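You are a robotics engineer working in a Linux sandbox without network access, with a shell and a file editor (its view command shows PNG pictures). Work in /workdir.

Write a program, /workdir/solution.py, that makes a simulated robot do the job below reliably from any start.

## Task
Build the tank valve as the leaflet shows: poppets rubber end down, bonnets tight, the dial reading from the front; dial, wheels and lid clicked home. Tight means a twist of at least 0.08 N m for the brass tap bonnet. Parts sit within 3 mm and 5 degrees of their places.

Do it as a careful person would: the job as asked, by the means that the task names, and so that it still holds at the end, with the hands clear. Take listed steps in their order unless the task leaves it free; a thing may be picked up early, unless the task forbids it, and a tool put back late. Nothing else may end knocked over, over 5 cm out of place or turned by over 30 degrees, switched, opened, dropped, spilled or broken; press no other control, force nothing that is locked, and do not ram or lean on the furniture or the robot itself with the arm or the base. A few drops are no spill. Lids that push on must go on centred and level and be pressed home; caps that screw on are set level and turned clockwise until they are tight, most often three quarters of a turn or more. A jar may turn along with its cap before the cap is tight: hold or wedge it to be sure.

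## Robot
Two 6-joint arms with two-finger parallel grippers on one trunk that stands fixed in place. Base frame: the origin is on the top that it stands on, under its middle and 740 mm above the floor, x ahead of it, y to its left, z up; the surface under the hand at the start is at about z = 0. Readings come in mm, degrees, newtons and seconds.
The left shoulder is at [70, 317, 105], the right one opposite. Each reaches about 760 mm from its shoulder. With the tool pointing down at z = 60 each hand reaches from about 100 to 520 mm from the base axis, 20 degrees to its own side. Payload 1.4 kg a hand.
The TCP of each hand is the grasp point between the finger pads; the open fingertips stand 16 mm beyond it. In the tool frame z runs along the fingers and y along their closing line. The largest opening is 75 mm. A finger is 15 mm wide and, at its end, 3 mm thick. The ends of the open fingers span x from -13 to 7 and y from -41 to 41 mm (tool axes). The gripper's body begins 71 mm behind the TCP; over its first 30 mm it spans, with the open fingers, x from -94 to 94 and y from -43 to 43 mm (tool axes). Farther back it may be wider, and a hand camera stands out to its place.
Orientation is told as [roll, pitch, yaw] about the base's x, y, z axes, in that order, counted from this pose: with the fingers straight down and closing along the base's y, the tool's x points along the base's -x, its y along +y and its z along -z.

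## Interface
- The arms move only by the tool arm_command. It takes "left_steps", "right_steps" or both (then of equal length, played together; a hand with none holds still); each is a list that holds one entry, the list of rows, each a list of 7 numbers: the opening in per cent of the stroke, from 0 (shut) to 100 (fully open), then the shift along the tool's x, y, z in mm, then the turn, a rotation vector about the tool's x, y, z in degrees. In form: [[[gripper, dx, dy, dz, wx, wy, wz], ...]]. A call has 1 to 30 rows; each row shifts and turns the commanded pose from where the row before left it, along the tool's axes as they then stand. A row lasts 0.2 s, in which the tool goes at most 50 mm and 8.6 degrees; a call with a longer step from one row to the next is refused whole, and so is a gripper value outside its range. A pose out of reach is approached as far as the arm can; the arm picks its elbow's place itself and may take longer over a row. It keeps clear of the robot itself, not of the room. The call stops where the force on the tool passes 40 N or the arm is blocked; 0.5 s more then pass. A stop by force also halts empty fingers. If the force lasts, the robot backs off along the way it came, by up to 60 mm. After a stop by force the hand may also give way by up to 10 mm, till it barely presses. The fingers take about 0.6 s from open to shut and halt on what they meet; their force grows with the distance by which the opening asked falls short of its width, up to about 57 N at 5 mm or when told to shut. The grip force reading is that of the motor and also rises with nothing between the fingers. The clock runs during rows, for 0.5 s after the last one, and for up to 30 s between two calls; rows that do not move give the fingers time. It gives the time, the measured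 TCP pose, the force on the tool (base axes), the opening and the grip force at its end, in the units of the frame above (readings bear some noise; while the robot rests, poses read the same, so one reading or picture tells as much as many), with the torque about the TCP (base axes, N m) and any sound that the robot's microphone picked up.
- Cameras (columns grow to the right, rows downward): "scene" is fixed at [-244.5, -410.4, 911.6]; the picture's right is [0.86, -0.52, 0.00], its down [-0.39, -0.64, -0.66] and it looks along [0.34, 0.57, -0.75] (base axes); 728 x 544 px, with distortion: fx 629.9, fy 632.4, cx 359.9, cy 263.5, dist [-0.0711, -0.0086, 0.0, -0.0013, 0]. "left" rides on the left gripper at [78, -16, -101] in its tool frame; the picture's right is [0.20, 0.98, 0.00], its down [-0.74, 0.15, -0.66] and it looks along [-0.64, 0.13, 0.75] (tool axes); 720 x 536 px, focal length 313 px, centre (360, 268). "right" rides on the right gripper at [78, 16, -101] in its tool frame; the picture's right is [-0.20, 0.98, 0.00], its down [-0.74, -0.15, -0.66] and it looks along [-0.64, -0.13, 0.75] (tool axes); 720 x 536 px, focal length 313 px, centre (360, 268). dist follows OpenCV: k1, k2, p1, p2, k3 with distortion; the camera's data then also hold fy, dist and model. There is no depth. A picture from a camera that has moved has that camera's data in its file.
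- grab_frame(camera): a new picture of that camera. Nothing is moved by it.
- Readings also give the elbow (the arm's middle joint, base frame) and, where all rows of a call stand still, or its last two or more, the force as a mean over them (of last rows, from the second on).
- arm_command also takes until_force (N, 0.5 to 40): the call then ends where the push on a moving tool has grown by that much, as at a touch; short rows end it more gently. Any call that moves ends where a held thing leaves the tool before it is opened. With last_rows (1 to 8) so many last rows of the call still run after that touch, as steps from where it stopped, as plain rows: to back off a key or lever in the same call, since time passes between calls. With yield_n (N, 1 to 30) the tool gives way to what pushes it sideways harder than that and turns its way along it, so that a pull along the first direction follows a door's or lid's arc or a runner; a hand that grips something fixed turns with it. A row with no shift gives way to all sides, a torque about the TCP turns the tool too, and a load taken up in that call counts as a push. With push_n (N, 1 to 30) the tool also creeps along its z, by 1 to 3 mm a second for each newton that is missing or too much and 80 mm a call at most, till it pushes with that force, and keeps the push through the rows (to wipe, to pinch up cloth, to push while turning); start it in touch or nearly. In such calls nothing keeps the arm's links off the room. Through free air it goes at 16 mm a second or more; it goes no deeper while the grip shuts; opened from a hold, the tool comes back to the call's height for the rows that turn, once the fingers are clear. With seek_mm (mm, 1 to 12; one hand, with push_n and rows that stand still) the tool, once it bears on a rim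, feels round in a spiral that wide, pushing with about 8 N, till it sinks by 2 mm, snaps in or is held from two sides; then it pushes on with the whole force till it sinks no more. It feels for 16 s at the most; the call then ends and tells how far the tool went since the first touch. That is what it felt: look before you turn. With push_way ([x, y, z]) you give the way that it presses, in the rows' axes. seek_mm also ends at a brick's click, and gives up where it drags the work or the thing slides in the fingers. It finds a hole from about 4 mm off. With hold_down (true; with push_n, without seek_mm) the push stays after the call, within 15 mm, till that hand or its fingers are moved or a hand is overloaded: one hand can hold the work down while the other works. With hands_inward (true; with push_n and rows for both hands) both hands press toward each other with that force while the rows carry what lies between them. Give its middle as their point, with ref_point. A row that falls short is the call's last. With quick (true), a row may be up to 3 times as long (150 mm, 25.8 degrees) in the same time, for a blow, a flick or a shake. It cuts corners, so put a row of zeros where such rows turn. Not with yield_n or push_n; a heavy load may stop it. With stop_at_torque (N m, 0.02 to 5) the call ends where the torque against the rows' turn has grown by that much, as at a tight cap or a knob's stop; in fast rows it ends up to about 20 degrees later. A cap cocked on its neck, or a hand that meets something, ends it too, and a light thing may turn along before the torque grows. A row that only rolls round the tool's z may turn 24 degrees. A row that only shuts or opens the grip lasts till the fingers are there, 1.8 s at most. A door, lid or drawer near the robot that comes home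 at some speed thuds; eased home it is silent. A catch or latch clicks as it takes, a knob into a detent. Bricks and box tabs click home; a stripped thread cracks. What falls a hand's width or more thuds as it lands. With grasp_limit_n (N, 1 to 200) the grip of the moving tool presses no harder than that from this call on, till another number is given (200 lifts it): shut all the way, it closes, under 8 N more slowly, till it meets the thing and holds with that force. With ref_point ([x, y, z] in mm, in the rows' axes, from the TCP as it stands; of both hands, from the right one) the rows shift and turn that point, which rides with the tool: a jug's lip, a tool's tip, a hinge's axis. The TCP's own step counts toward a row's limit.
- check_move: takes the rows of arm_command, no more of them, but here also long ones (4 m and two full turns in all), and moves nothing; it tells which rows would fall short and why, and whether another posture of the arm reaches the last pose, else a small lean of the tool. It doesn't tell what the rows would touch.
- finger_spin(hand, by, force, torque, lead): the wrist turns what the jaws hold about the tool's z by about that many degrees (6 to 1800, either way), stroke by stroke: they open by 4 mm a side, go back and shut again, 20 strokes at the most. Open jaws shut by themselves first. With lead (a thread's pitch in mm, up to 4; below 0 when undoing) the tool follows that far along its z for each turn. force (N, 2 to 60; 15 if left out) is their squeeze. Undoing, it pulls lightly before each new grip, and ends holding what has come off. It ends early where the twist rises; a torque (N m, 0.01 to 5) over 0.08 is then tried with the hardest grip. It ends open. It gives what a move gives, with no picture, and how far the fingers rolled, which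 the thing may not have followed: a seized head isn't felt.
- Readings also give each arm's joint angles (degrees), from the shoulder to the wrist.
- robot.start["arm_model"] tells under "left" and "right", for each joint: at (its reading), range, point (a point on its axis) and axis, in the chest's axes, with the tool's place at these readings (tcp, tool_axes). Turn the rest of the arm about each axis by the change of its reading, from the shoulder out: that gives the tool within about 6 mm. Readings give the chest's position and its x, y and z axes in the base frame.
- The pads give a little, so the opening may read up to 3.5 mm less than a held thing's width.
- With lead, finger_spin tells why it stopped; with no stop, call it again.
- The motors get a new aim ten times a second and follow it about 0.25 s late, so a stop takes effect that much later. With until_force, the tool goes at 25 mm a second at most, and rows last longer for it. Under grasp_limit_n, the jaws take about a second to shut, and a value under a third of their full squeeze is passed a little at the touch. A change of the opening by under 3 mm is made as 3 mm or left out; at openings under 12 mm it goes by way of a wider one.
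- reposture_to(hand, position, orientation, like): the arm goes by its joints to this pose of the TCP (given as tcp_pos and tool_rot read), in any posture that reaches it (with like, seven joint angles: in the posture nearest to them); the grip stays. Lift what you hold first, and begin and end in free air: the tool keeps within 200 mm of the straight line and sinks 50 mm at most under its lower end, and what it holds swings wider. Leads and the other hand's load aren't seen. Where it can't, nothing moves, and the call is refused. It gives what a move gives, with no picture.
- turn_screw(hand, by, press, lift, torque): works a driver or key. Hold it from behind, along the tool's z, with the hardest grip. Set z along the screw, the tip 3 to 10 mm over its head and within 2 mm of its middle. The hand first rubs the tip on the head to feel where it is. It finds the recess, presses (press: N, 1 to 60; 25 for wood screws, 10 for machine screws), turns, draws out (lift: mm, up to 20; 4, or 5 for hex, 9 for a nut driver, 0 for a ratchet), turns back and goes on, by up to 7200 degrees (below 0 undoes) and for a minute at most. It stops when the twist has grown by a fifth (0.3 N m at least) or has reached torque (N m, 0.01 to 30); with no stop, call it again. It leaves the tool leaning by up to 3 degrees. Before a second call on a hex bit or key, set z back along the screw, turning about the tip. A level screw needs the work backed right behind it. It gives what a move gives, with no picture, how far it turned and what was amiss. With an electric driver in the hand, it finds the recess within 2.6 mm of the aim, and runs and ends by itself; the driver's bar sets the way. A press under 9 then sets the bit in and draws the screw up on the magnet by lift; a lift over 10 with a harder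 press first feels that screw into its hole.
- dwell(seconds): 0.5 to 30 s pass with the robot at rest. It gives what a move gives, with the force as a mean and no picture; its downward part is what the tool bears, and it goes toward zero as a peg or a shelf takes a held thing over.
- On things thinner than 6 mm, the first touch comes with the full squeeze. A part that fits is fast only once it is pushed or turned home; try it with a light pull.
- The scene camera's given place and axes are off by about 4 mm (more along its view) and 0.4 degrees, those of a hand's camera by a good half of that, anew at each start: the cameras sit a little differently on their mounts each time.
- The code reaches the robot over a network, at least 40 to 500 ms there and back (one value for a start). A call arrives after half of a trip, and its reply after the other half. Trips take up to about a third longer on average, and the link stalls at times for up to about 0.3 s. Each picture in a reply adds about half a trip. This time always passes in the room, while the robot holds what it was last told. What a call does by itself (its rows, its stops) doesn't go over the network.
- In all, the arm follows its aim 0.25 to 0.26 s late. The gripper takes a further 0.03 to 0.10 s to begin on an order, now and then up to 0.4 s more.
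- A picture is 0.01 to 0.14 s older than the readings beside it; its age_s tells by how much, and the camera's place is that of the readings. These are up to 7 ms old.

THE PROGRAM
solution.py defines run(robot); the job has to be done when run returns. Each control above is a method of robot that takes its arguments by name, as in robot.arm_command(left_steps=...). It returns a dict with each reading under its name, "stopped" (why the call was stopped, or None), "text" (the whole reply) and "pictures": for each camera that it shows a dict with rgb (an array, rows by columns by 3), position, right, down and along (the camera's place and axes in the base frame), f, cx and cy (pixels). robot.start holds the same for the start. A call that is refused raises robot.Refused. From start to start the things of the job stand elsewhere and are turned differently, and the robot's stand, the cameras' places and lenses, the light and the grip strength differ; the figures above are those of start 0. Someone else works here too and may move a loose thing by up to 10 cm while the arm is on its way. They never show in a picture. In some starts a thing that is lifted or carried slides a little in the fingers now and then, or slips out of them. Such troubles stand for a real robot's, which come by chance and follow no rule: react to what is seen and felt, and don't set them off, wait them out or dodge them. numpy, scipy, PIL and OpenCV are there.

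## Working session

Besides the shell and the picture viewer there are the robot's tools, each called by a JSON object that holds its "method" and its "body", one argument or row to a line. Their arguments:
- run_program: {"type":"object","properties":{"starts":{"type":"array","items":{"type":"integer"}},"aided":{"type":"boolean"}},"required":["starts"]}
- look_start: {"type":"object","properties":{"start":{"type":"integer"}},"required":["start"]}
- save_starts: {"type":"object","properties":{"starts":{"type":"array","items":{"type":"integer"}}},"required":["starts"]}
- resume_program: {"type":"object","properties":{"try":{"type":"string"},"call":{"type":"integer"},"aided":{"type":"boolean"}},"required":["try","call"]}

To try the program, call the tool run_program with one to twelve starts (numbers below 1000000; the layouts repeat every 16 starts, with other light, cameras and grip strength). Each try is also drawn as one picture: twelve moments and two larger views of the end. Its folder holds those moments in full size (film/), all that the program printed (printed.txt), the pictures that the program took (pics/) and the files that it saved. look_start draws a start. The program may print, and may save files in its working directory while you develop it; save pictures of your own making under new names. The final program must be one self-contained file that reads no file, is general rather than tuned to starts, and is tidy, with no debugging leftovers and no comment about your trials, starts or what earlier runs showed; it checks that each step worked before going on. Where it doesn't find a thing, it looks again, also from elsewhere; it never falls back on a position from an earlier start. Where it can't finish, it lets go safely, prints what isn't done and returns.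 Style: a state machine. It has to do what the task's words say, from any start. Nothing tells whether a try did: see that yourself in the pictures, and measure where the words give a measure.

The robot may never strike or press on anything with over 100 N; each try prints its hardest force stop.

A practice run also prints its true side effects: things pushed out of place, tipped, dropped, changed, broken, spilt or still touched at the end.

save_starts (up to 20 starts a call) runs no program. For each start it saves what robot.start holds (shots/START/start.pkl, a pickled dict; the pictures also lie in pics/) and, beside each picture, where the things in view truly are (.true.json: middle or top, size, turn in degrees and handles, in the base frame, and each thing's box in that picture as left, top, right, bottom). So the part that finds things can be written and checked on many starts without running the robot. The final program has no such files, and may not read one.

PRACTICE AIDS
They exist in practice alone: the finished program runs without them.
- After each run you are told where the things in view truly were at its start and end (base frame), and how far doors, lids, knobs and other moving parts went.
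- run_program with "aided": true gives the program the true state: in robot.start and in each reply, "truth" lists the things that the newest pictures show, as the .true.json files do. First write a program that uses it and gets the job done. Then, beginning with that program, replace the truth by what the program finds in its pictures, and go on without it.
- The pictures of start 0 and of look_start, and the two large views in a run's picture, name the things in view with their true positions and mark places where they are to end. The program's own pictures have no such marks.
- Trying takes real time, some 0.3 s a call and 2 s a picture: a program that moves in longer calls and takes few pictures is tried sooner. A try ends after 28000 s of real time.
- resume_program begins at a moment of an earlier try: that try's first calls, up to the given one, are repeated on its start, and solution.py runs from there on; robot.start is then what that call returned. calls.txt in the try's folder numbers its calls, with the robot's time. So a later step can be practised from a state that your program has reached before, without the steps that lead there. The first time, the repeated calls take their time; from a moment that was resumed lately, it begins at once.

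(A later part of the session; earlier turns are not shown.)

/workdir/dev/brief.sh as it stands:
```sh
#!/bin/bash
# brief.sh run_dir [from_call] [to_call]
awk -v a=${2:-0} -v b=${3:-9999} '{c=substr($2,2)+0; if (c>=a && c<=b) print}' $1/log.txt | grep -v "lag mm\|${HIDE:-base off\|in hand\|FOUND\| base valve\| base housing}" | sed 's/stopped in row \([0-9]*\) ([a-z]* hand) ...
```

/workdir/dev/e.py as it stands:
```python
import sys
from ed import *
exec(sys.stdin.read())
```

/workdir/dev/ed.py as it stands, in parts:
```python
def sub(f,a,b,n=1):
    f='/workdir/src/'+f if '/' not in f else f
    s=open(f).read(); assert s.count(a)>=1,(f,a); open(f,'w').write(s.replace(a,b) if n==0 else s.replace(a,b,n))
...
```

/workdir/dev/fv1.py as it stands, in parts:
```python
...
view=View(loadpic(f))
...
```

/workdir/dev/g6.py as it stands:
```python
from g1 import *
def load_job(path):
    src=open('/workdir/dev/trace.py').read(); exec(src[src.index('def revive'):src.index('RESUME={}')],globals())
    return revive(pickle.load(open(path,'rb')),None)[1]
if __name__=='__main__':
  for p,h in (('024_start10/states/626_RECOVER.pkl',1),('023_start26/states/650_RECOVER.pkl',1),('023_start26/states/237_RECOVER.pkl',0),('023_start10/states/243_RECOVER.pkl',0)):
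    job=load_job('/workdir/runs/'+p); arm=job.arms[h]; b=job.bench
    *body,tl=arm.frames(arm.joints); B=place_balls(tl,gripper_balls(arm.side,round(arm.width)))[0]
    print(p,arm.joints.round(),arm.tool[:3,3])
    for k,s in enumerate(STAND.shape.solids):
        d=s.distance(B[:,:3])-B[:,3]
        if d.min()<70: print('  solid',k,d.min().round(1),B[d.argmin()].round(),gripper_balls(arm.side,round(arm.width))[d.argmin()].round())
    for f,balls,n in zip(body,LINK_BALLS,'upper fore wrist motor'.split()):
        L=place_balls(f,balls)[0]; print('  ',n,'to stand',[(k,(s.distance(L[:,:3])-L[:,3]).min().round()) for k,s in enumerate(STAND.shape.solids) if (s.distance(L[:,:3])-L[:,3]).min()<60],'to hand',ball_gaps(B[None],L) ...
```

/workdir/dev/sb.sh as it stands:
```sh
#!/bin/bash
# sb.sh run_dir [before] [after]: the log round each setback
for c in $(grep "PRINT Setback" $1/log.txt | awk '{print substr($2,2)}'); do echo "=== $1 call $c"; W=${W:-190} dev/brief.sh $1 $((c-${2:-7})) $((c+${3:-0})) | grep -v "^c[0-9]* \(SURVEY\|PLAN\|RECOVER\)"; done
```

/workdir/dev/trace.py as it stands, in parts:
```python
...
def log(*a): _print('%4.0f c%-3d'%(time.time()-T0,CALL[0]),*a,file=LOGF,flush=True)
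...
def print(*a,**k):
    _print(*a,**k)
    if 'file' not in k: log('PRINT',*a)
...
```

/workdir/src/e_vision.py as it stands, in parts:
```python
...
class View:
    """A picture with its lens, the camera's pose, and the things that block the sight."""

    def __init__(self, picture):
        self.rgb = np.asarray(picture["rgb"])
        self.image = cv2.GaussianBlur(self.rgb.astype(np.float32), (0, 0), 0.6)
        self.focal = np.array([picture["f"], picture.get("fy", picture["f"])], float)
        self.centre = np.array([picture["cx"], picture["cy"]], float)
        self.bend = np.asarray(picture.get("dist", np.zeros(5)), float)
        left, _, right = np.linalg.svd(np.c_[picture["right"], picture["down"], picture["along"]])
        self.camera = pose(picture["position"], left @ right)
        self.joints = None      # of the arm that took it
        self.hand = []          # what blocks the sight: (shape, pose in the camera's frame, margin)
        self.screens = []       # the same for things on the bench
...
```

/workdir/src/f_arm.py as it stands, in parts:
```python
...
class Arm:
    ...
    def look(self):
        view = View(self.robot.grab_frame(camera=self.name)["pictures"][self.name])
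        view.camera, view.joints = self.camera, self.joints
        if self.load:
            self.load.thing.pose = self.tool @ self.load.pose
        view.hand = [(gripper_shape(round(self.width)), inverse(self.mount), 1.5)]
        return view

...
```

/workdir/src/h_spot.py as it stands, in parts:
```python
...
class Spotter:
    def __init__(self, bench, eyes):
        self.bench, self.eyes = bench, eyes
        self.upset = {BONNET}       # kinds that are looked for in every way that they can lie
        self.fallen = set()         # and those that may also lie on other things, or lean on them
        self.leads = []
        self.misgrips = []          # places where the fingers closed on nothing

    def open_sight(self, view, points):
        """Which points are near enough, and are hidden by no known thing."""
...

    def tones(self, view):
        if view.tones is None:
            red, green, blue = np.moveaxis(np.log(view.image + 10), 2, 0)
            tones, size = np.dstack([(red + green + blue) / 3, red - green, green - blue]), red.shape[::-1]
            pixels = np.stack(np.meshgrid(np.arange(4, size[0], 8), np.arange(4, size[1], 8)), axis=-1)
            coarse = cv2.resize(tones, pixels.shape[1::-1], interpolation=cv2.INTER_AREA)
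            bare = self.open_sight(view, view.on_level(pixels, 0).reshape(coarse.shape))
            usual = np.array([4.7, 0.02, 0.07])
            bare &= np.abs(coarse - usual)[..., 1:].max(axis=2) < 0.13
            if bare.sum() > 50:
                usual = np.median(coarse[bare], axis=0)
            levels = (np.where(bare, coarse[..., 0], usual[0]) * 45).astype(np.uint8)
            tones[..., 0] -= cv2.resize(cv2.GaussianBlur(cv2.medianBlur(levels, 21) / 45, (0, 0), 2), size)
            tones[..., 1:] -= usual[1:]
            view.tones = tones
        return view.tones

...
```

```bash
cd /workdir; python3 dev/e.py <<'E'
sub('e_vision.py','''    """A picture with its lens, the camera's pose, and the things that block the sight."""

    def __init__(self, picture):
        self.rgb = np.asarray(picture["rgb"])
''','''    """A picture with its lens, the camera's pose, and the things that block the sight."""

    def __init__(self, picture, source="scene"):
        self.source, self.rgb = source, np.asarray(picture["rgb"])
''')
sub('f_arm.py','''["pictures"][self.name])
''','''["pictures"][self.name], self.name)
''')
sub('h_spot.py','''        self.misgrips = []          # places where the fingers closed on nothing
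''','''        self.misgrips = []          # places where the fingers closed on nothing
        self.casts = {}             # for each camera, the tones that the bench has had in its pictures
''')
sub('h_spot.py','''    def tones(self, view):
        if view.tones is None:
''','''    def tones(self, view):
        """A picture's tones less those of the bare bench, which takes out the light and the camera's cast."""
        if view.tones is None:
''')
sub('h_spot.py','''            usual = np.array([4.7, 0.02, 0.07])
            bare &=''','''            casts = self.casts.setdefault(view.source, [])
            if bare.sum() > 50:
                casts.append(np.median(coarse[bare], axis=0))
            usual = np.median(casts or coarse.reshape(-1, 3), axis=0)
            bare &=''')
E
cat > dev/cast2.py <<'E'
from g6 import *
def stats(f):
    im=cv2.imread(f)[...,::-1].astype(np.float32); g=im.mean(2)
    hp=g-cv2.GaussianBlur(g,(0,0),1.0); sm=cv2.GaussianBlur(g,(0,0),2); gr=np.hypot(*np.gradient(sm))
    flat_=(gr<0.4)&(sm>60)&(sm<200); grain=1.48*np.median(np.abs(hp[flat_])) if flat_.sum()>100 else np.nan
    a=np.hypot(*np.gradient(cv2.GaussianBlur(g,(0,0),0.6))); top=gr>np.percentile(gr,99); sharp=np.percentile(a[cv2.dilate(top.astype(np.uint8),np.ones((3,3)))>0],90)/np.median(gr[top])
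    l=np.log(cv2.GaussianBlur(im,(0,0),2)+10); rg=l[...,0]-l[...,1]; gb=l[...,1]-l[...,2]; rg=rg-np.median(rg); gb=gb-np.median(gb)
    m=(rg>0.3)&(np.abs(gb)<0.2); red=np.median(rg[m]) if m.sum()>500 else np.nan
    return [np.percentile(g,1),np.median(g),np.percentile(g,99.5),grain,sharp,red]
rows={}
for d in sorted(glob.glob('/workdir/runs/0[23]*_start*')):
    st=int(d.split('start')[1])
    if st in rows or not os.path.isdir(d+'/pics'): continue
    out={}
    for cam in ('left','right','scene'):
        fs=sorted(glob.glob(d+f'/pics/*_{cam}.png'),key=lambda f:int(os.path.basename(f).split('_')[0]))[(2 if cam!='scene' else 0):(8 if cam!='scene' else 2)]
        if len(fs)<(3 if cam!='scene' else 1): continue
        out[cam]=np.nanmedian([stats(f) for f in fs],0)
    if len(out)==3: rows[st]=out
for cams in (('left','right'),('scene',)):
    K=[(s,c) for s in rows for c in cams]; A=np.array([rows[s][c] for s,c in K])
    for j,n in enumerate('p1 median p99.5 grain sharp red'.split()):
        o=np.argsort(A[:,j]); print(cams[0],n,np.nanpercentile(A[:,j],[0,2,10,50,90,98,100]),[K[k] for k in o[:2]],[K[k] for k in o[-2:]])
print(rows[216])
E
cd dev; OMP_NUM_THREADS=1 python3 cast2.py 2>&1 | cut -c1-250; cat trace.py | head -120
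```

```text
left p1 [ 6.83  9.55 12.05 16.83 21.17 24.67 27.5 ] [(206, 'right'), (144, 'right')] [(179, 'right'), (174, 'left')]
left median [ 70.    76.94  85.38  98.25 111.4  123.31 136.67] [(151, 'left'), (224, 'left')] [(154, 'left'), (174, 'left')]
left p99.5 [147.33 162.69 174.7  205.17 238.   249.11 253.5 ] [(151, 'left'), (184, 'left')] [(208, 'right'), (205, 'right')]
left grain [0.46 0.5  0.57 0.92 1.58 1.71 1.78] [(203, 'left'), (197, 'left')] [(193, 'left'), (215, 'left')]
left sharp [2.04 2.12 2.26 2.64 3.07 3.29 3.42] [(157, 'right'), (225, 'right')] [(169, 'left'), (202, 'right')]
left red [0.44 0.45 0.46 0.51 0.54 0.55 0.56] [(201, 'right'), (153, 'right')] [(133, 'left'), (213, 'left')]
scene p1 [14.   15.76 19.5  29.58 41.15 46.28 50.33] [(179, 'scene'), (169, 'scene')] [(211, 'scene'), (173, 'scene')]
scene median [ 80.83  85.59  92.   108.42 124.15 131.96 139.  ] [(152, 'scene'), (146, 'scene')] [(211, 'scene'), (133, 'scene')]
scene p99.5 [165.   186.66 207.9  240.67 253.47 255.   255.  ] [(176, 'scene'), (182, 'scene')] [(138, 'scene'), (154, 'scene')]
scene grain [0.49 0.55 0.6  0.93 1.32 1.64 1.73] [(212, 'scene'), (183, 'scene')] [(146, 'scene'), (145, 'scene')]
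scene sharp [2.29 2.31 2.35 2.53 2.78 2.86 2.87] [(194, 'scene'), (130, 'scene')] [(176, 'scene'), (170, 'scene')]
scene red [0.4  0.41 0.43 0.51 0.57 0.58 0.59] [(202, 'scene'), (26, 'scene')] [(223, 'scene'), (146, 'scene')]
{'left': array([ 14.67,  85.33, 165.4 ,   1.26,   2.26,   0.53], dtype=float32), 'right': array([ 15.17,  88.33, 226.33,   1.57,   2.87,   0.49], dtype=float32), 'scene': array([ 29.5 ,  89.83, 219.33,   0.59,   2.35,   0.56], dtype=float32)}


# ---- dev only: tracing ----
import pickle,time,traceback
np.set_printoptions(precision=1, suppress=True, linewidth=250)
LOGF=open('log.txt','w'); T0=time.time(); CALL=[0]; FITS=[]; TRUTH={}; LAST_TRUTH=[]
_print=print; LASTH=['left']
def log(*a): _print('%4.0f c%-3d'%(time.time()-T0,CALL[0]),*a,file=LOGF,flush=True)
KINDS={'tap poppet':POPPET,'brass tap bonnet':BONNET,'gauge magnet rotor':ROTOR,'level dial':DIAL,'red hand wheel':RED_WHEEL,'green hand wheel':GREEN_WHEEL,'yellow valve housing':HOUSING,'vent hose stub':STUB,'clear housing lid':LID,'small drilled block':BLOCK,'tank valve leaflet':LEAFLET}
def thing_of(t):
    k=KINDS[t['name']]; base=flat(*t['centre'][:2],t['foot_top_z'][0],t['yaw']+{DIAL:90,HOUSING:90,LEAFLET:90}.get(k,0))
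    if t['tilt']>45: base=base@k.rests[1]
    return Thing(k,base,k is LEAFLET)
def take_truth(r):
    if r.get('truth') is not None:
        LAST_TRUTH[:]=r['truth']
        for t in r['truth']:
            same=[k for k in TRUTH if k[0]==t['name']]
            near=[k for k in same if norm(np.array(k[1])-t['centre'])<15]
            if not near and len(same)>=(2 if KINDS.get(t['name']) in(POPPET,BONNET,STUB) else 1): near=[min(same,key=lambda k:norm(np.array(k[1])-t['centre']))]
            for k in near: del TRUTH[k]
            TRUTH[t['name'],tuple(t['centre'])]=t
def spy(robot):
    take_truth(robot.start)
    for name in ('arm_command','grab_frame','finger_spin','dwell'):
        def wrapped(f=getattr(robot,name),name=name,**kw):
            CALL[0]+=1
            try: r=f(**kw)
            except Exception as e: log('   REFUSED',name,e); raise
            take_truth(r)
            extra=[l for l in r.get('text','').split('\n') if not l.startswith(('left_','right_','clock','chest','left joints','right joints'))]
            if name!='grab_frame':
                h=LASTH[0]='left' if 'left_steps' in kw else 'right' if 'right_steps' in kw else LASTH[0]
                o={k:v for k,v in kw.items() if 'steps' not in k and k!='push_way'}
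                log('     ',name[:3],h[0],len(kw.get(h+'_steps',[[]])[0]),o or '','t%.0f'%r['clock'],'tcp',r[h+'_tcp_pos'],'F',r[h+'_contact_force'],'w',r[h+'_grip_width'],*(['T',r[h+'_wrist_torque'],'yaw',r[h+'_tool_rot'][2]] if 'stop_at_torque' in kw else []),*[e[:330].replace('; the commanded pose now lies on the row\'s line, as far along as the tool got','') for e in extra])
            return r
        setattr(robot,name,wrapped)
def wrap_method(cls,name,after):
    f=getattr(cls,name)
    def g(self,*a,**k):
        r=f(self,*a,**k); after(self,r,*a,**k); return r
    setattr(cls,name,g)
LAGS=[]
_send=Arm.send
def send(self,readings,**o):
    r=_send(self,readings,**o)
    if not r: log('           lag mm',(self.reading-readings[-1])[:3,3])
    return r
Arm.send=send
def _look(self,v): v.call=CALL[0]; v.h=self.name; v.width=self.width; v.mount=self.mount; v.truth=list(LAST_TRUTH)
wrap_method(Arm,'look',_look)
def tr(thing,view):
    T=[t for t in view.truth if KINDS.get(t['name']) is thing.kind]; t=min(T,key=lambda t:norm(thing.middle-t['centre']),default=None)
    return ['TRUE',t['centre'],t['tilt'],t['yaw']] if t else []
def report(tag,thing,view,fit,start=None):
    c=carry(fit.pose,thing.kind.shape.middle)
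    T=[t for t in view.truth if KINDS.get(t['name']) is thing.kind]; t=min(T,key=lambda t:norm(c-t['centre']),default=None)
    log('  ',tag,thing.kind.name,'q%.2f'%fit.quality,fit.points,'at',c,'tilt %.1f yaw %.1f'%(angle_between(fit.pose[:3,2],UP),yaw_of(fit.pose)),*(['TRUE',t['centre'],t['tilt'],t['yaw']] if t else []))
    FITS.append(dict(call=view.call,h=view.h,tag=tag,kind=thing.kind.name,pose=fit.pose,camera=view.camera,q=fit.quality,width=view.width,mount=view.mount,screens=None))
def _conf(s,r,thing,view):
    log('   confirm',thing.kind.name,r,'at',thing.middle,'tilt %.0f yaw %.0f'%(angle_between(thing.pose[:3,2],UP),yaw_of(thing.pose)),'doubt %.1f'%thing.doubt,'scores',np.array(sorted(SC)[::-1][:4]).round(2).tolist(),*tr(thing,view)); SC.clear()
    FITS.append(dict(call=view.call,h=view.h,tag='confirm' if r else 'GONE',kind=thing.kind.name,pose=thing.pose,camera=view.camera,q=0,width=view.width,mount=view.mount,things=[(t.kind.name,t.pose,t.seated) for t in s.bench.things if t is not thing]))
SC=[]
wrap_method(Spotter,'score',lambda s,r,*a: SC.append(r))
_cf=Spotter.confirm
Spotter.confirm=lambda s,t,v:(SC.clear(),_cf(s,t,v))[1]
wrap_method(Spotter,'confirm',_conf)
_disc=Spotter.discover
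def disc(s,view):
    old=list(s.bench.things); known=[(t.kind.name,t.pose,t.seated) for t in old]; L=_disc(s,view)
    FITS.append(dict(call=view.call,h=view.h,tag='survey',kind=None,pose=None,camera=view.camera,q=0,width=view.width,mount=view.mount,truth=view.truth,things=known,upset=[k.name for k in s.upset],fallen=[k.name for k in s.fallen]))
    for t in s.bench.things:
        if t not in old:
            log('   FOUND in',view.call,t.kind.name,t.middle,'tilt %.0f yaw %.0f'%(angle_between(t.pose[:3,2],UP),yaw_of(t.pose)),'doubt %.1f'%t.doubt,*tr(t,view))
            FITS.append(dict(call=view.call,h=view.h,tag='found',kind=t.kind.name,pose=t.pose,camera=view.camera,q=0,width=view.width,mount=view.mount))
    log('   view',view.call,'leads',[(l.thing.kind.name,round(float(l.score),2),l.thing.middle.round().tolist()) for l in L],'missing',[k.name for k in s.bench.missing()])
    return L
Spotter.discover=disc
def _ov(s,v): v.call=CALL[0]; v.h='scene'; v.width=0; v.mount=np.eye(4); v.truth=[]
wrap_method(Job,'overview',_ov)
def _seat(s,r,view):
    report('check',s.placed,view,r[0]); log('      off',r[1],'likeness',np.round(s.spotter.likeness(Thing(s.placed.kind,r[0].pose),view),2).tolist() if 0 else '','fast',s.fast)
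    FITS[-1]['things']=[(t.kind.name,t.pose,t.seated) for t in s.bench.things if t is not s.placed]
wrap_method(Job,'judge',_seat)
_fv=valve_in_scene
def valve_in_scene(*a):
    f=_fv(*a); log('   valve q %.2f'%f.quality,to_step(f.pose)); return f
_fh=valve_from_hand
def valve_from_hand(*a):
    f=_fh(*a); log('   valve from hand q %.2f'%f.quality,f.points,to_step(f.pose)); return f
def _load(s,r,arm,view,aside): report('load',arm.load.thing,view,r); log('      in hand',to_step(inverse(arm.tool)@r.pose@arm.load.grip.tool),'slide',to_step(inverse(arm.load.pinch)@inverse(arm.tool)@r.pose@inverse(arm.load.taken)@arm.load.pinch))
wrap_method(Eyes,'fit_load',_load)
LASTFIT=[None]
wrap_method(Eyes,'fit_base',lambda s,r,*a:LASTFIT.__setitem__(0,r))
def _base(s,r,view): b=s.bench.base(s.steps[0]); report('base',b,view,LASTFIT[0]); log('      base off',to_step(flat(0,0,-75)@inverse(b.pose)@r@flat(0,0,75)))
wrap_method(Job,'see_base',_base)
def _fr(s,r,thing,views,*a):
    pass
wrap_method(Eyes,'fit_resting',_fr)
def _plan(s,m,step,things):
    if m: log('MOVE',step.title,m.arm.name,'cost %.1f'%m.cost,'from',m.thing.middle,'tilt %.0f/%.0f'%tuple(angle_between((p@m.grip.tool)[:3,2],-UP) for p in(m.start,m.goal)),'w',m.grip.width,'bite',m.grip.bite,'final' if m.final else 'RELAY %s tilt %.0f>%.0f'%(m.goal[:3,3],angle_between(m.start[:3,2],UP),angle_between(m.goal[:3,2],UP)))
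wrap_method(Planner,'plan',_plan); wrap_method(Planner,'rescue',_plan)
def _ss(s,seat): log('      over seat',to_step(inverse(seat)@s.arm.tool@s.arm.load.pose))
wrap_method(Job,'sight_seat',_ss)
for _n in State.__members__:
    if hasattr(Job,_n.lower()):
        def _w(self,*a,f=getattr(Job,_n.lower()),n=_n):
            log(n); snapshot(self,n)
            try: return f(self,*a)
            except ValueError: log('BUG',traceback.format_exc()); raise
        setattr(Job,_n.lower(),_w)
import copy,zlib,base64,os
def snapshot(job,n):
    if n not in ('PLAN','SCREW','INSERT','PRESS','ALIGN','CHECK','RECOVER'): return
    def enc(o,memo):
        if id(o) in memo: return ('ref',memo[id(o)])
        if o is job.robot: return ('robot',)
        if isinstance(o,Kind): return ('kind',o.name)
        if isinstance(o,Step): return ('step',o.title)
        if isinstance(o,(View,np.random.Generator)): return ('val',None)
```

```bash
cd /workdir; sed -n 120,200p dev/trace.py; ls runs/038_start216/states | sort -n | head -20; cat dev/g1.py; cat dev/fv4.py | head -40
```

```text
        if isinstance(o,(View,np.random.Generator)): return ('val',None)
        if isinstance(o,(list,tuple,set)): return (type(o).__name__,[enc(x,memo) for x in o])
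        if type(o).__name__ in('Job','Arm','Bench','Eyes','Planner','Spotter','Calibration','Search','Move','Load','Thing','Grip','Lead'):
            memo[id(o)]=len(memo); return ('obj',type(o).__name__,memo[id(o)],{k:enc(v,memo) for k,v in vars(o).items() if k!='leads'})
        return ('val',o)
    os.makedirs('states',exist_ok=True); pickle.dump((n,enc(job,{})),open('states/%03d_%s.pkl'%(CALL[0],n),'wb'))
def revive(data,robot):
    K={k.name:k for k in list(LOOSE_THINGS)+[VALVE,STAND,LEAFLET]}; memo={}
    def dec(e):
        t=e[0]
        if t=='ref': return memo[e[1]]
        if t=='robot': return robot
        if t=='kind': return K[e[1]]
        if t=='step': return next(s for s in LEAFLET_STEPS if s.title==e[1])
        if t=='val': return e[1]
        if t=='obj':
            o=memo[e[2]]=object.__new__(globals()[e[1]]); vars(o).update({k:dec(v) for k,v in e[3].items()}); return o
        return dict(list=list,tuple=tuple,set=set)[t](dec(x) for x in e[1])
    n,e=data; job=dec(e); job.bench.dice=np.random.default_rng(0); job.spotter.leads=[]
    return n,job
RESUME={}
def print(*a,**k):
    _print(*a,**k)
    if 'file' not in k: log('PRINT',*a)
def run(robot):
    spy(robot); job=None
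    if RESUME:
        CALL[0]=RESUME['call']; n,job=revive(pickle.loads(zlib.decompress(base64.b64decode(RESUME['data']))),robot)
        job.find_valve=lambda: (delattr(job,'find_valve'),State[n])[1]
    job=job or Job(robot)
    try: job.run()
    except Exception: log(traceback.format_exc()); print('CRASH',traceback.format_exc()[-600:])
    finally: pickle.dump(dict(fits=FITS,lags=LAGS,things=[(t.kind.name,t.pose,t.seated) for t in job.bench.things]),open('fits.pkl','wb'))
130_PLAN.pkl
958_PLAN.pkl
972_PLAN.pkl
986_PLAN.pkl
1160_PLAN.pkl
1182_PLAN.pkl
1195_PLAN.pkl
1206_PLAN.pkl
1226_PLAN.pkl
1611_PLAN.pkl
1669_PLAN.pkl
1679_INSERT.pkl
1688_CHECK.pkl
1689_PLAN.pkl
1702_PLAN.pkl
1713_PLAN.pkl
2302_PLAN.pkl
2319_PLAN.pkl
2329_PLAN.pkl
2345_PLAN.pkl
from lib import *
from multiprocessing import Pool
K={k.name:k for k in list(KINDS.values())+[VALVE,STAND]}
def setup(st):
    r=FakeRobot(st); arms=[Arm(r,'left'),Arm(r,'right')]; b=Bench(arms)
    for a in arms: a.joints=PARKED.copy(); a.sightings=[0]*7
    b.things+=[Thing(K[n],p,K[n] in (VALVE,LEAFLET)) for n,p in pickle.load(open('/workdir/dev/layouts.pkl','rb'))[st] if K[n] is not STAND]; b.valve=b.things[1]
    b.ground=[t.pose[:2,3] for t in b.things[2:] if t.kind is not LEAFLET]
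    return b
def describe(step,m):
    tp=m.start@m.grip.tool; tq=m.goal@m.grip.tool
    return f'  {step.title:16s} {m.thing.kind.name[:7]} {m.arm.name:5s} cost {m.cost:5.1f} from {m.thing.pose[:2,3].round()} tilt {angle_between(tp[:3,2],-UP):.0f}/{angle_between(tq[:3,2],-UP):.0f} w {m.grip.width} bite {m.grip.bite} {"" if m.final else "RELAY "+str(m.goal[:3,3].round())+" %.0f>%.0f"%(angle_between(m.start[:3,2],UP),angle_between(m.goal[:3,2],UP))}'
def do_step(b,P,step,out,only=None):
    """returns the number of moves, 0 if none"""
    for k in range(8):
        th=[only] if only else b.find(step.kind)
        t=time.time(); m=step.kind is HOUSING and not only and P.rescue(step,LEAFLET_STEPS[9:]) or P.plan(step,th)
        if m is None: out.append(f'  {step.title}: NO PLAN {[to_step(x.pose) for x in th]} {time.time()-t:.1f}s'); break
        if not m.final or m.cost>15 or time.time()-t>3 or only: out.append(describe(step,m)+f' {time.time()-t:.1f}s')
        m.thing.pose=m.goal
        if m.final: m.thing.seated=True; m.thing.pose=step.seat(b.base(step).pose,step.home,m.goal); return k+1
    th[0].pose=step.seat(b.base(step).pose,step.home); th[0].seated=True; return 0
def go(st):
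    b=setup(st); P=Planner(b); out=[f'== {st} valve {to_step(b.valve.pose)}']
    for step in LEAFLET_STEPS: do_step(b,P,step,out)
    return '\n'.join(out)
if __name__=='__main__':
    with Pool(2) as p:
        for o in p.imap(go,[int(a) for a in sys.argv[1:]] or range(16)): print(o)
from fv2 import *
L=pickle.load(open('/workdir/dev/layouts.pkl','rb'))
def views(d):
    out=[]
    for name,rgb,focal,centre,camera,hand,width in pickle.load(open(d+'/look.pkl','rb')):
        v=View(dict(rgb=rgb,f=focal[0],fy=focal[1],cx=centre[0],cy=centre[1],position=camera[:3,3],right=camera[:3,0],down=camera[:3,1],along=camera[:3,2]))
        v.hand=[(gripper_shape(round(width)),hand,1.5)]; out.append(v)
    return out
def rough(view):
    found=[]
    for spot in spots(view,2):
        poses = [flat(*spot[:2], 0, yaw) for yaw in range(0, 360, 10)]
        found+=search_shape(view, VALVE.shape, poses, level_shifts(48, 4, range(-40,41,10)), keep=4, spread=2)
    return max((see_valve(view,start) for _,start in found),key=lambda f:f.quality,default=Fit(np.eye(4),0,0,0))
def one(d):
    true=[p for n,p in L[int(d.split('start')[1])%16] if n=='valve'][0]; out=[]
    err=lambda fit:(round(norm((fit.pose-true)[:2,3])),round(abs(wrap(yaw_of(inverse(true)@fit.pose)))))
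    for k,v in enumerate(views(d)):
        seen=v.shows(carry(inverse(v.camera)@true,np.vstack([ring(100,30,corners=10),ring(45,60,corners=10)]))).mean()
        a=find_valve(v,(20,20,20,5,5,8)); t=time.time(); b=rough(v)
        out.append((d[-3:],k,'seen %.2f'%seen,'old %.2f'%a.quality,err(a),'new %.2f'%b.quality,err(b),b.points,'spot',round(norm((spots(v,1)[0]-true[:3,3])[:2])),'%.0fs'%(time.time()-t)))
    return out
if __name__=='__main__':
    D=sorted(glob.glob('/workdir/runs/036_start*'))
    im=np.vstack([np.hstack([cv2.resize(v.rgb,(360,268)) for v in views(d)]) for d in D[:6:2]]); cv2.imwrite('/workdir/v/a.png',im[...,::-1])
    with Pool(2) as p:
        for R in p.imap(one,D):
            for r in R: print(*r)
```

```bash
cd /workdir; W=210 dev/sb.sh runs/038_start218 14 6 | cut -c1-260
```

```text
=== runs/038_start218 call 266
c252 arm r 3 {'grasp_limit_n': 57.0} t496 tcp [468.9, -64.7, 102.7] F [0.1, -0.4, 0.7] w 21.1
c253 arm r 11 {'stop_at_torque': 0.2} t499 tcp [469.2, -65.6, 102.7] F [-0.4, 0.7, 0.4] w 21.1 T [0.04, -0.03, 0.02] yaw 0.6 stopped in row 10 (right hand): the torque grew by the amount asked; the commanded po
c254 arm r 3 t501 tcp [469.2, -65.4, 102.8] F [0.3, 0.9, -0.7] w 34.1
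c255 arm r 4 t502 tcp [469.7, -65.6, 127.8] F [-2.0, -1.5, -0.2] w 34.1
c255 CHECK
c256 check bonnet q0.80 258 at [472.2 -70.6 89.6] tilt 0.4 yaw 89.7
c256 off [ 0.1 1.2 1.4 -0. 0.4 0. ] likeness fast True
c256 MOVE right bonnet left cost 69.5 from [ 120.6 -168.7 10.9] tilt 15/15 w 25 bite 4 RELAY [338.1 74. 10.9] tilt 90>90
c256 APPROACH
c257 arm r 18 t507 tcp [286.0, -298.7, 430.8] F [-0.4, -0.6, -0.1] w 34.1
c258 dwe r 0 {'seconds': 0.5} t508 tcp [286.0, -298.7, 430.8] F [0.0, -0.5, 0.1] w 34.1
c259 arm l 23 t514 tcp [114.0, -165.0, 72.5] F [0.0, 2.4, -1.0] w 46.4
c260 dwe l 0 {'seconds': 0.5} t515 tcp [114.0, -165.1, 72.6] F [1.0, 1.5, 0.4] w 46.4
c261 confirm bonnet True at [ 120.2 -170.8 11.9] tilt 90 yaw -170 doubt 1.1 scores [0.64, 0.6, 0.59, 0.37]
c261 GRASP
c262 arm l 2 t516 tcp [115.2, -168.8, 51.6] F [-0.5, 0.5, -0.6] w 46.4
c263 arm l 6 u12 t518 tcp [114.0, -168.9, 36.9] F [0.2, -1.8, -0.2] w 46.4 left hand out of reach, approached as far as the arm can: row 4 (row 4: the arm would meet the robot's body; short by 3.0 mm and 0.0 de
c264 arm l 1 t518 tcp [114.3, -168.6, 36.2] F [-0.2, -1.1, -0.2] w 46.4 left hand out of reach, approached as far as the arm can: row 1 (row 1: the arm would meet the robot's body; short by 11.0 mm and 0.0 degr
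c265 arm l 1 t519 tcp [114.3, -168.5, 36.2] F [-0.1, -0.4, -0.2] w 46.4 left hand out of reach, approached as far as the arm can: row 1 (row 1: the arm would meet the robot's body; short by 10.0 mm and 0.0 degr
c266 arm l 1 t520 tcp [114.3, -168.5, 36.2] F [0.4, -0.5, 0.9] w 46.4 left hand out of reach, approached as far as the arm can: row 1 (row 1: the arm would meet the robot's body; short by 10.0 mm and 0.0 degree
c266 PRINT Setback: the fingers did not get down to the bonnet
c267 arm l 3 t521 tcp [114.4, -168.6, 35.7] F [-0.6, -0.9, 0.4] w 55.4
c268 arm l 4 t523 tcp [115.4, -169.5, 64.5] F [-0.3, 1.3, -1.1] w 55.4
c268 MOVE right bonnet right cost 72.0 from [ 120.2 -170.8 11.9] tilt 23/23 w 25 bite 4 RELAY [ 300. -193.8 10.9] tilt 90>90
c268 APPROACH
c269 arm l 23 t528 tcp [284.2, 298.5, 432.2] F [-0.4, 0.2, 1.0] w 55.4
c270 dwe l 0 {'seconds': 0.5} t530 tcp [284.2, 298.6, 432.2] F [1.1, 0.2, -0.5] w 55.4
c271 arm r 22 t535 tcp [110.6, -156.9, 65.9] F [-0.2, 0.6, 0.5] w 47.1
c272 dwe r 0 {'seconds': 0.5} t536 tcp [110.6, -156.9, 65.9] F [0.1, -0.4, 0.3] w 47.1
=== runs/038_start218 call 693
c679 confirm hose stub True at [ 751.5 -114.4 20.2] tilt 0 yaw -121 doubt 2.7 scores [0.74, 0.73, 0.68, 0.66]
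c679 GRASP
c680 arm r 2 t1238 tcp [725.7, -114.5, 63.0] F [-0.7, 0.1, -0.3] w 35.2
c681 arm r 6 u12 t1240 tcp [736.8, -124.5, 40.1] F [-3.0, 0.0, 0.8] w 35.2
c682 arm r 1 t1241 tcp [735.7, -123.4, 37.1] F [1.5, 0.6, 2.3] w 35.0
c683 arm r 3 {'grasp_limit_n': 57.0} t1242 tcp [735.8, -122.1, 37.7] F [2.6, 0.5, -0.1] w 24.2
c684 arm r 5 t1244 tcp [712.7, -110.3, 74.4] F [2.8, 0.8, -0.2] w 24.2
c685 load hose stub q0.79 245 at [ 726.8 -100.6 57. ] tilt 0.1 yaw -121.8
c685 CARRY
c686 arm r 24 t1252 tcp [477.2, -79.7, 176.9] F [0.6, -0.3, -0.2] w 24.2
c687 arm r 24 t1257 tcp [214.8, -176.3, 62.3] F [-0.1, -0.7, 1.1] w 24.2
c688 dwe r 0 {'seconds': 0.5} t1258 tcp [214.8, -176.4, 62.3] F [-0.7, -0.3, 1.0] w 24.2
c688 SET_DOWN
c689 load hose stub q0.79 246 at [ 241.8 -187.8 55. ] tilt 0.2 yaw -180.0
c690 arm r 7 u12 t1260 tcp [212.4, -192.7, 44.1] F [0.9, 0.8, 0.4] w 24.2 right hand out of reach, approached as far as the arm can: row 6 (row 6: the arm would meet the robot's body; short by 4.0 mm and 0.0 de
c691 arm r 1 t1261 tcp [212.4, -192.7, 44.1] F [-0.8, 1.7, -0.8] w 24.2 right hand out of reach, approached as far as the arm can: row 1 (row 1: the arm would meet the robot's body; short by 12.0 mm and 0.0 deg
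c692 arm r 12 u5 t1264 tcp [213.4, -192.8, 40.5] F [-0.5, -0.4, -0.3] w 24.2
c693 arm r 11 u9 t1266 tcp [213.4, -193.3, 35.5] F [0.0, 0.7, 0.9] w 24.2
c693 PRINT Setback: the hose stub does not get down to the bench there
c693 CARRY
c694 arm r 21 t1273 tcp [172.6, -226.1, 108.4] F [-0.7, 0.0, -1.1] w 24.0
c695 arm r 21 t1278 tcp [233.4, -219.1, 80.3] F [-0.8, 1.2, 0.2] w 24.0
c696 dwe r 0 {'seconds': 0.5} t1279 tcp [233.3, -219.1, 80.3] F [-0.6, 0.9, 1.0] w 24.0
c696 SET_DOWN
c697 load hose stub q0.83 249 at [ 238.7 -210.4 63. ] tilt 90.1 yaw 154.9
c698 arm r 8 u12 t1281 tcp [233.4, -218.6, 41.2] F [0.2, 0.3, 0.3] w 24.0
c699 arm r 7 u5 t1283 tcp [234.3, -218.2, 33.2] F [0.2, 0.3, -0.4] w 24.0 STOP7
=== runs/038_start218 call 775
c761 arm r 1 t1392 tcp [500.5, -81.0, 157.5] F [-1.3, -1.4, 3.3] w 36.5 
c762 arm r 1 t1393 tcp [500.9, -80.7, 158.2] F [2.5, 0.5, 6.8] w 36.5 
c763 arm r 4 u7 t1394 tcp [499.3, -80.1, 153.7] F [0.1, 0.0, 10.3] w 36.5 
c764 load lid q0.84 833 at [502.3 -84.2 132.2] tilt 5.6 yaw 90.8
c764 over seat [ 0.2 1.5 112.7 5.7 0.2 0.3]
c765 arm r 7 {'until_force': np.float64(13.5)} t1397 tcp [502.4, -78.2, 153.1] F [-2.6, -1.4, 1.1] w 36.7 STOP7
c766 arm r 10 {'until_force': np.float64(22.5)} t1400 tcp [502.9, -77.9, 152.9] F [-2.4, -1.3, 1.2] w 36.7 STOP10
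c767 arm r 13 {'until_force': np.float64(30.0)} t1403 tcp [504.7, -77.3, 140.7] F [-7.7, -5.8, 27.6] w 36.7 
c768 arm r 4 t1404 tcp [506.6, -77.9, 148.3] F [-6.6, -4.0, 23.4] w 36.7 
c769 arm r 3 t1405 tcp [507.0, -77.2, 150.4] F [-1.9, -1.3, 14.6] w 36.7 
c770 arm r 2 t1406 tcp [506.9, -77.1, 151.4] F [-4.3, -2.1, 8.0] w 36.5 
c771 load lid q0.49 754 at [510.7 -80.3 128.8] tilt 4.9 yaw 90.3
c771 over seat [ 0.7 -10.1 113.6 5.4 1. -0.1]
c772 arm r 4 t1408 tcp [500.9, -79.7, 158.3] F [-2.1, -1.4, -1.3] w 36.5 
c773 load lid q0.50 762 at [503.9 -83.3 136. ] tilt 7.2 yaw 90.4
c773 over seat [ 0.1 1.1 121.8 7.3 2.9 -0.6]
c774 arm r 2 u10 t1410 tcp [497.7, -81.2, 157.8] F [1.0, 1.4, 3.9] w 36.5 
c775 load lid q0.55 753 at [502.4 -84.1 134.5] tilt 0.8 yaw 90.3
c775 over seat [ -0.8 -2.6 118.6 1.4 0.1 0.7]
c775 PRINT Setback: the lid has slid in the fingers
c776 arm r 2 t1412 tcp [494.8, -81.6, 166.9] F [0.1, -0.4, -1.0] w 36.5 
c776 CARRY
c777 arm r 17 t1418 tcp [297.9, -13.2, 131.4] F [-0.8, -0.8, -1.5] w 36.5 
c778 arm r 16 t1422 tcp [227.7, -18.9, 76.1] F [0.3, -1.9, -0.9] w 36.5 
c779 dwe r 0 {'seconds': 0.5} t1423 tcp [227.8, -18.7, 76.1] F [-0.9, -2.0, -1.1] w 36.5 
c779 SET_DOWN
c780 load lid q0.52 756 at [241.7 -31.1 56.7] tilt 0.6 yaw 30.1
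c781 arm r 7 u12 t1426 tcp [226.1, -18.4, 43.0] F [-0.1, -0.2, -0.9] w 36.5 
=== runs/038_start218 call 799
c785 arm r 16 t1435 tcp [235.9, -26.1, 81.5] F [0.1, -0.5, -0.3] w 58.5 
c786 dwe r 0 {'seconds': 0.5} t1436 tcp [235.9, -26.1, 81.5] F [-0.3, -0.4, 0.1] w 58.5 
c787 confirm lid True at [239.7 -29.1 12.5] tilt 0 yaw 29 doubt 1.0 scores [0.87, 0.87, 0.86, 0.86]
c787 GRASP
c788 arm r 2 t1438 tcp [235.9, -25.5, 61.2] F [-0.2, -0.3, 0.7] w 58.5 
c789 arm r 6 u12 t1439 tcp [237.1, -24.6, 34.4] F [0.5, 0.0, 0.2] w 58.5 
c790 arm r 1 t1440 tcp [237.0, -24.4, 34.3] F [0.9, -0.2, 0.4] w 58.5 
c791 arm r 1 t1441 tcp [233.9, -24.5, 33.0] F [0.7, -0.1, -0.1] w 58.5 
c792 arm r 1 t1442 tcp [236.0, -25.0, 34.5] F [0.9, 0.3, -0.1] w 58.5 
c793 arm r 3 {'grasp_limit_n': 57.0} t1443 tcp [236.1, -25.1, 34.2] F [0.1, 1.0, -0.1] w 36.7 
c794 arm r 5 t1445 tcp [236.9, -26.1, 79.0] F [0.4, 0.2, -2.4] w 36.7 
c795 load lid q0.96 742 at [241.2 -30.7 57.4] tilt 0.3 yaw 29.1
c795 CARRY
c796 arm r 17 t1450 tcp [372.2, -31.0, 176.2] F [0.4, 0.8, -0.3] w 36.7 
c797 arm r 16 t1454 tcp [496.6, -83.6, 169.1] F [-1.9, -0.3, -1.7] w 36.7 
c798 dwe r 0 {'seconds': 0.5} t1455 tcp [496.6, -83.6, 169.2] F [-1.3, -0.6, -1.6] w 36.7 
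c798 INSERT
c799 load lid q0.95 742 at [500.4 -84.5 148.6] tilt 0.6 yaw -0.2
c799 over seat [ -7.3 1.3 130. -0.3 -1.1 0.9]
c799 PRINT Setback: the right arm cannot reach that pose
c799 CARRY
c800 arm r 22 t1465 tcp [347.2, -23.3, 147.6] F [2.5, 0.3, 0.6] w 36.7 
c801 arm r 21 t1470 tcp [262.4, -31.2, 145.6] F [-0.8, -1.8, -1.1] w 36.7 
c802 arm r 21 t1474 tcp [225.1, -15.0, 75.8] F [0.9, -1.2, -1.2] w 36.7 
c803 dwe r 0 {'seconds': 0.5} t1476 tcp [225.6, -15.1, 75.8] F [-0.1, -1.1, -0.7] w 36.7 
c803 SET_DOWN
c804 load lid q0.95 742 at [238.4 -28.5 58.6] tilt 0.6 yaw -120.1
c805 arm r 8 u12 t1478 tcp [227.4, -16.4, 40.5] F [-0.4, -0.6, -0.1] w 36.7 
```

```bash
cd /workdir; grep -n "force" runs/038_start218/log.txt | grep -v until_force | cut -c1-420 | head; echo; W=330 dev/brief.sh runs/038_start218 741 764 | cut -c1-330; echo; W=230 dev/brief.sh runs/038_start218 805 860 | cut -c1-230
```

```text
1656:1002 c738       arm r 3 {'push_n': 9, 'seek_mm': 5} t1361 tcp [565.0, -81.4, 138.2] F [0.3, 0.5, 0.8] w 38.9 the right tool went since the first touch: [5.0, 0.9, -0.2] stops so far: 1, the hardest at 40 N stopped in row 3 (right hand): the force on the tool passed its limit at 40 N (the readings are from after the stop); the commanded pose is now the measured one

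c741 arm r 6 t1365 tcp [564.7, -82.0, 181.2] F [-1.7, -0.1, -0.4] w 49.1 
c741 CHECK
c742 check hose stub q0.88 197 at [580.6 -85.3 95.3] tilt 2.6 yaw 0.9
c742 off [ 1.1 0.4 -1.1 0.5 2.8 1.4] likeness fast False
c742 SURVEY
c742 PLAN
c742 MOVE lid right cost 8.0 from [221.8 137.3 13.4] tilt 23/23 w 37 bite 5 final
c742 APPROACH
c743 arm r 17 t1370 tcp [213.0, 145.2, 84.8] F [-1.3, -1.2, 0.1] w 59.0 
c744 dwe r 0 {'seconds': 0.5} t1371 tcp [213.0, 145.2, 84.9] F [-0.1, -1.1, -1.3] w 59.0 
c745 confirm lid True at [222.6 136.5 13.4] tilt 0 yaw 136 doubt 1.2 scores [0.86, 0.86, 0.86, 0.86]
c745 GRASP
c746 arm r 2 t1373 tcp [212.6, 146.0, 61.5] F [0.3, 0.4, 0.3] w 59.0 
c747 arm r 5 u12 t1374 tcp [212.4, 143.3, 37.8] F [0.1, -0.2, 0.3] w 59.0 
c748 arm r 1 t1375 tcp [212.9, 146.1, 38.4] F [-1.0, -1.2, -0.2] w 59.0 
c749 arm r 3 {'grasp_limit_n': 57.0} t1376 tcp [212.9, 146.4, 38.6] F [1.5, 2.9, 2.0] w 36.5 
c750 arm r 5 t1378 tcp [211.7, 144.5, 78.0] F [-0.3, -1.2, -1.8] w 36.5 
c751 load lid q0.88 814 at [221. 135.1 53.3] tilt 0.4 yaw 136.5
c751 CARRY
c752 arm r 24 t1384 tcp [498.1, -79.7, 171.0] F [-2.4, -1.8, -1.7] w 36.5 
c753 dwe r 0 {'seconds': 0.5} t1385 tcp [498.2, -79.7, 171.1] F [-1.8, -0.8, -2.5] w 36.5 
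c753 INSERT
c754 load lid q0.87 814 at [501.9 -83.7 149.5] tilt 0.4 yaw 89.5
c754 over seat [ 2.7 3.3 132.2 -0.1 -0.1 -1.5]
c755 arm r 1 t1387 tcp [501.0, -82.1, 171.3] F [-0.4, 0.4, -1.8] w 36.5 
c756 arm r 3 u10 t1388 tcp [500.4, -82.4, 159.6] F [2.6, 1.3, 6.6] w 36.5 
c757 load lid q0.87 814 at [503.8 -86.4 138.1] tilt 0.4 yaw 90.8
c757 over seat [ -0.6 -0. 120.2 0.6 0.1 -0.7]
c758 arm r 1 t1390 tcp [500.1, -82.3, 159.1] F [0.0, 0.1, 3.9] w 36.5 
c759 arm r 1 t1390 tcp [500.1, -80.9, 158.6] F [0.9, -1.0, 6.4] w 36.5 
c760 arm r 1 t1391 tcp [500.5, -81.3, 157.8] F [1.0, 0.5, 6.0] w 36.5 
c761 arm r 1 t1392 tcp [500.5, -81.0, 157.5] F [-1.3, -1.4, 3.3] w 36.5 
c762 arm r 1 t1393 tcp [500.9, -80.7, 158.2] F [2.5, 0.5, 6.8] w 36.5 
c763 arm r 4 u7 t1394 tcp [499.3, -80.1, 153.7] F [0.1, 0.0, 10.3] w 36.5 
c764 load lid q0.84 833 at [502.3 -84.2 132.2] tilt 5.6 yaw 90.8
c764 over seat [ 0.2 1.5 112.7 5.7 0.2 0.3]

c805 arm r 8 u12 t1478 tcp [227.4, -16.4, 40.5] F [-0.4, -0.6, -0.1] w 36.7 
c806 arm r 8 u5 t1480 tcp [227.0, -16.5, 30.6] F [0.2, -0.3, -0.9] w 36.7 STOP8
c807 arm r 3 t1481 tcp [227.4, -16.3, 30.4] F [0.2, 1.0, -0.2] w 45.8 
c808 arm r 6 t1483 tcp [226.5, -16.7, 72.3] F [1.0, 0.4, -0.3] w 45.8 
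c808 SURVEY
c808 PLAN
c808 MOVE lid right cost 10.6 from [240.5 -30.4 13.4] tilt 23/23 w 37 bite 5 final
c808 APPROACH
c809 arm r 20 t1488 tcp [200.0, -54.1, 118.4] F [-1.1, -0.6, -0.6] w 58.7 
c810 arm r 19 t1493 tcp [237.1, -27.3, 82.9] F [-1.4, -1.4, -0.5] w 58.7 
c811 dwe r 0 {'seconds': 0.5} t1494 tcp [237.3, -27.2, 83.0] F [-0.6, 0.0, 0.2] w 58.7 
c812 confirm lid True at [239.7 -29. 12.6] tilt 0 yaw -30 doubt 1.0 scores [0.85, 0.85, 0.85, 0.31]
c812 GRASP
c813 arm r 2 t1495 tcp [236.1, -26.7, 60.2] F [0.5, 0.0, 0.0] w 58.7 
c814 arm r 6 u12 t1497 tcp [236.3, -22.7, 34.6] F [0.1, 0.2, 0.4] w 58.7 
c815 arm r 1 t1498 tcp [235.7, -24.5, 33.4] F [0.4, 1.3, 0.1] w 58.7 
c816 arm r 3 {'grasp_limit_n': 57.0} t1499 tcp [236.4, -24.7, 33.4] F [-0.8, -0.9, 0.1] w 36.5 
c817 arm r 5 t1501 tcp [236.9, -24.3, 78.6] F [0.0, 0.0, -1.2] w 36.5 
c818 load lid q0.97 754 at [241.3 -29.4 58. ] tilt 0.3 yaw -29.8
c818 CARRY
c819 arm r 30 t1513 tcp [335.8, -76.4, 164.2] F [-0.6, -0.6, -1.9] w 36.5 
c820 arm r 30 t1519 tcp [492.5, -76.3, 165.5] F [0.5, 1.2, -0.9] w 36.5 
c821 dwe r 0 {'seconds': 0.5} t1520 tcp [492.5, -76.3, 165.4] F [1.2, 1.2, -0.9] w 36.5 
c821 INSERT
c822 load lid q0.94 753 at [498.2 -85.9 146.7] tilt 0.2 yaw 179.6
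c822 over seat [ 8.4 -0.4 128.5 0. 0.3 -0.1]
c823 arm r 1 t1522 tcp [502.2, -76.7, 171.3] F [-1.7, -1.6, -2.3] w 36.5 
c824 arm r 4 u10 t1523 tcp [501.3, -76.8, 157.8] F [2.6, 1.8, 5.5] w 36.5 
c825 load lid q0.95 753 at [507. -86.3 139. ] tilt 0.2 yaw 179.9
c825 over seat [ -1.2 -0.2 121.5 0.4 -0.2 0.2]
c826 arm r 1 t1525 tcp [501.3, -78.1, 157.7] F [1.3, 2.0, 5.4] w 36.5 
c827 arm r 1 t1526 tcp [501.3, -77.2, 156.4] F [-0.3, 1.3, 4.9] w 36.5 
c828 arm r 1 t1527 tcp [500.8, -77.2, 155.4] F [1.5, 2.9, 7.4] w 36.5 
c829 arm r 1 t1527 tcp [500.9, -78.6, 154.2] F [0.9, 1.9, 6.0] w 36.5 
c830 arm r 1 t1528 tcp [499.6, -77.9, 152.9] F [-1.6, -0.9, 1.7] w 36.5 
c831 arm r 3 u7 t1529 tcp [500.4, -79.4, 154.5] F [-1.0, -0.5, -0.4] w 36.5 STOP3
c832 load lid q0.93 749 at [505.6 -88.8 135.8] tilt 6.0 yaw -178.6
c832 over seat [ 1.4 1.5 118.6 -1.9 -5.9 1.2]
c833 arm r 3 {'push_n': 9, 'seek_mm': 5} t1546 tcp [493.7, -76.8, 144.3] F [-1.2, -1.6, -0.6] w 36.3 the right tool went since the first touch: [-7.2, 3.6, -7.7] stopped in row 3 (right hand): it sank and bears again, or is held f
c834 load lid q0.93 749 at [499.7 -86.9 126.2] tilt 3.2 yaw -179.4
c834 over seat [ 2.2 0.3 112.9 0. -3.3 0.7]
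c835 arm r 7 {'until_force': np.float64(13.5)} t1549 tcp [495.9, -77.2, 142.0] F [-1.3, 0.9, 1.4] w 36.3 STOP7
c836 arm r 10 {'until_force': np.float64(22.5)} t1552 tcp [494.7, -77.4, 139.8] F [-2.0, 1.7, 3.2] w 36.5 heard: snap STOP10
c836 RELEASE
c837 arm r 3 t1554 tcp [495.3, -75.9, 140.7] F [1.7, 1.3, 1.6] w 46.4 
c838 arm r 3 t1555 tcp [496.8, -78.7, 159.8] F [-1.7, -1.7, -1.4] w 46.4 
c838 CHECK
c839 check lid q0.93 670 at [501. -84. 120.8] tilt 0.6 yaw 179.5
c839 off [ 0.1 -0.7 -1.2 0.6 -0.1 -0. ] likeness fast True
c839 FINISH
c840 arm r 26 t1562 tcp [285.4, -300.6, 432.6] F [0.8, 0.1, -1.0] w 46.4 
c841 dwe r 0 {'seconds': 0.5} t1563 tcp [285.4, -300.5, 432.6] F [1.1, 1.3, -0.5] w 46.4 
c841 PRINT The valve is built.
```

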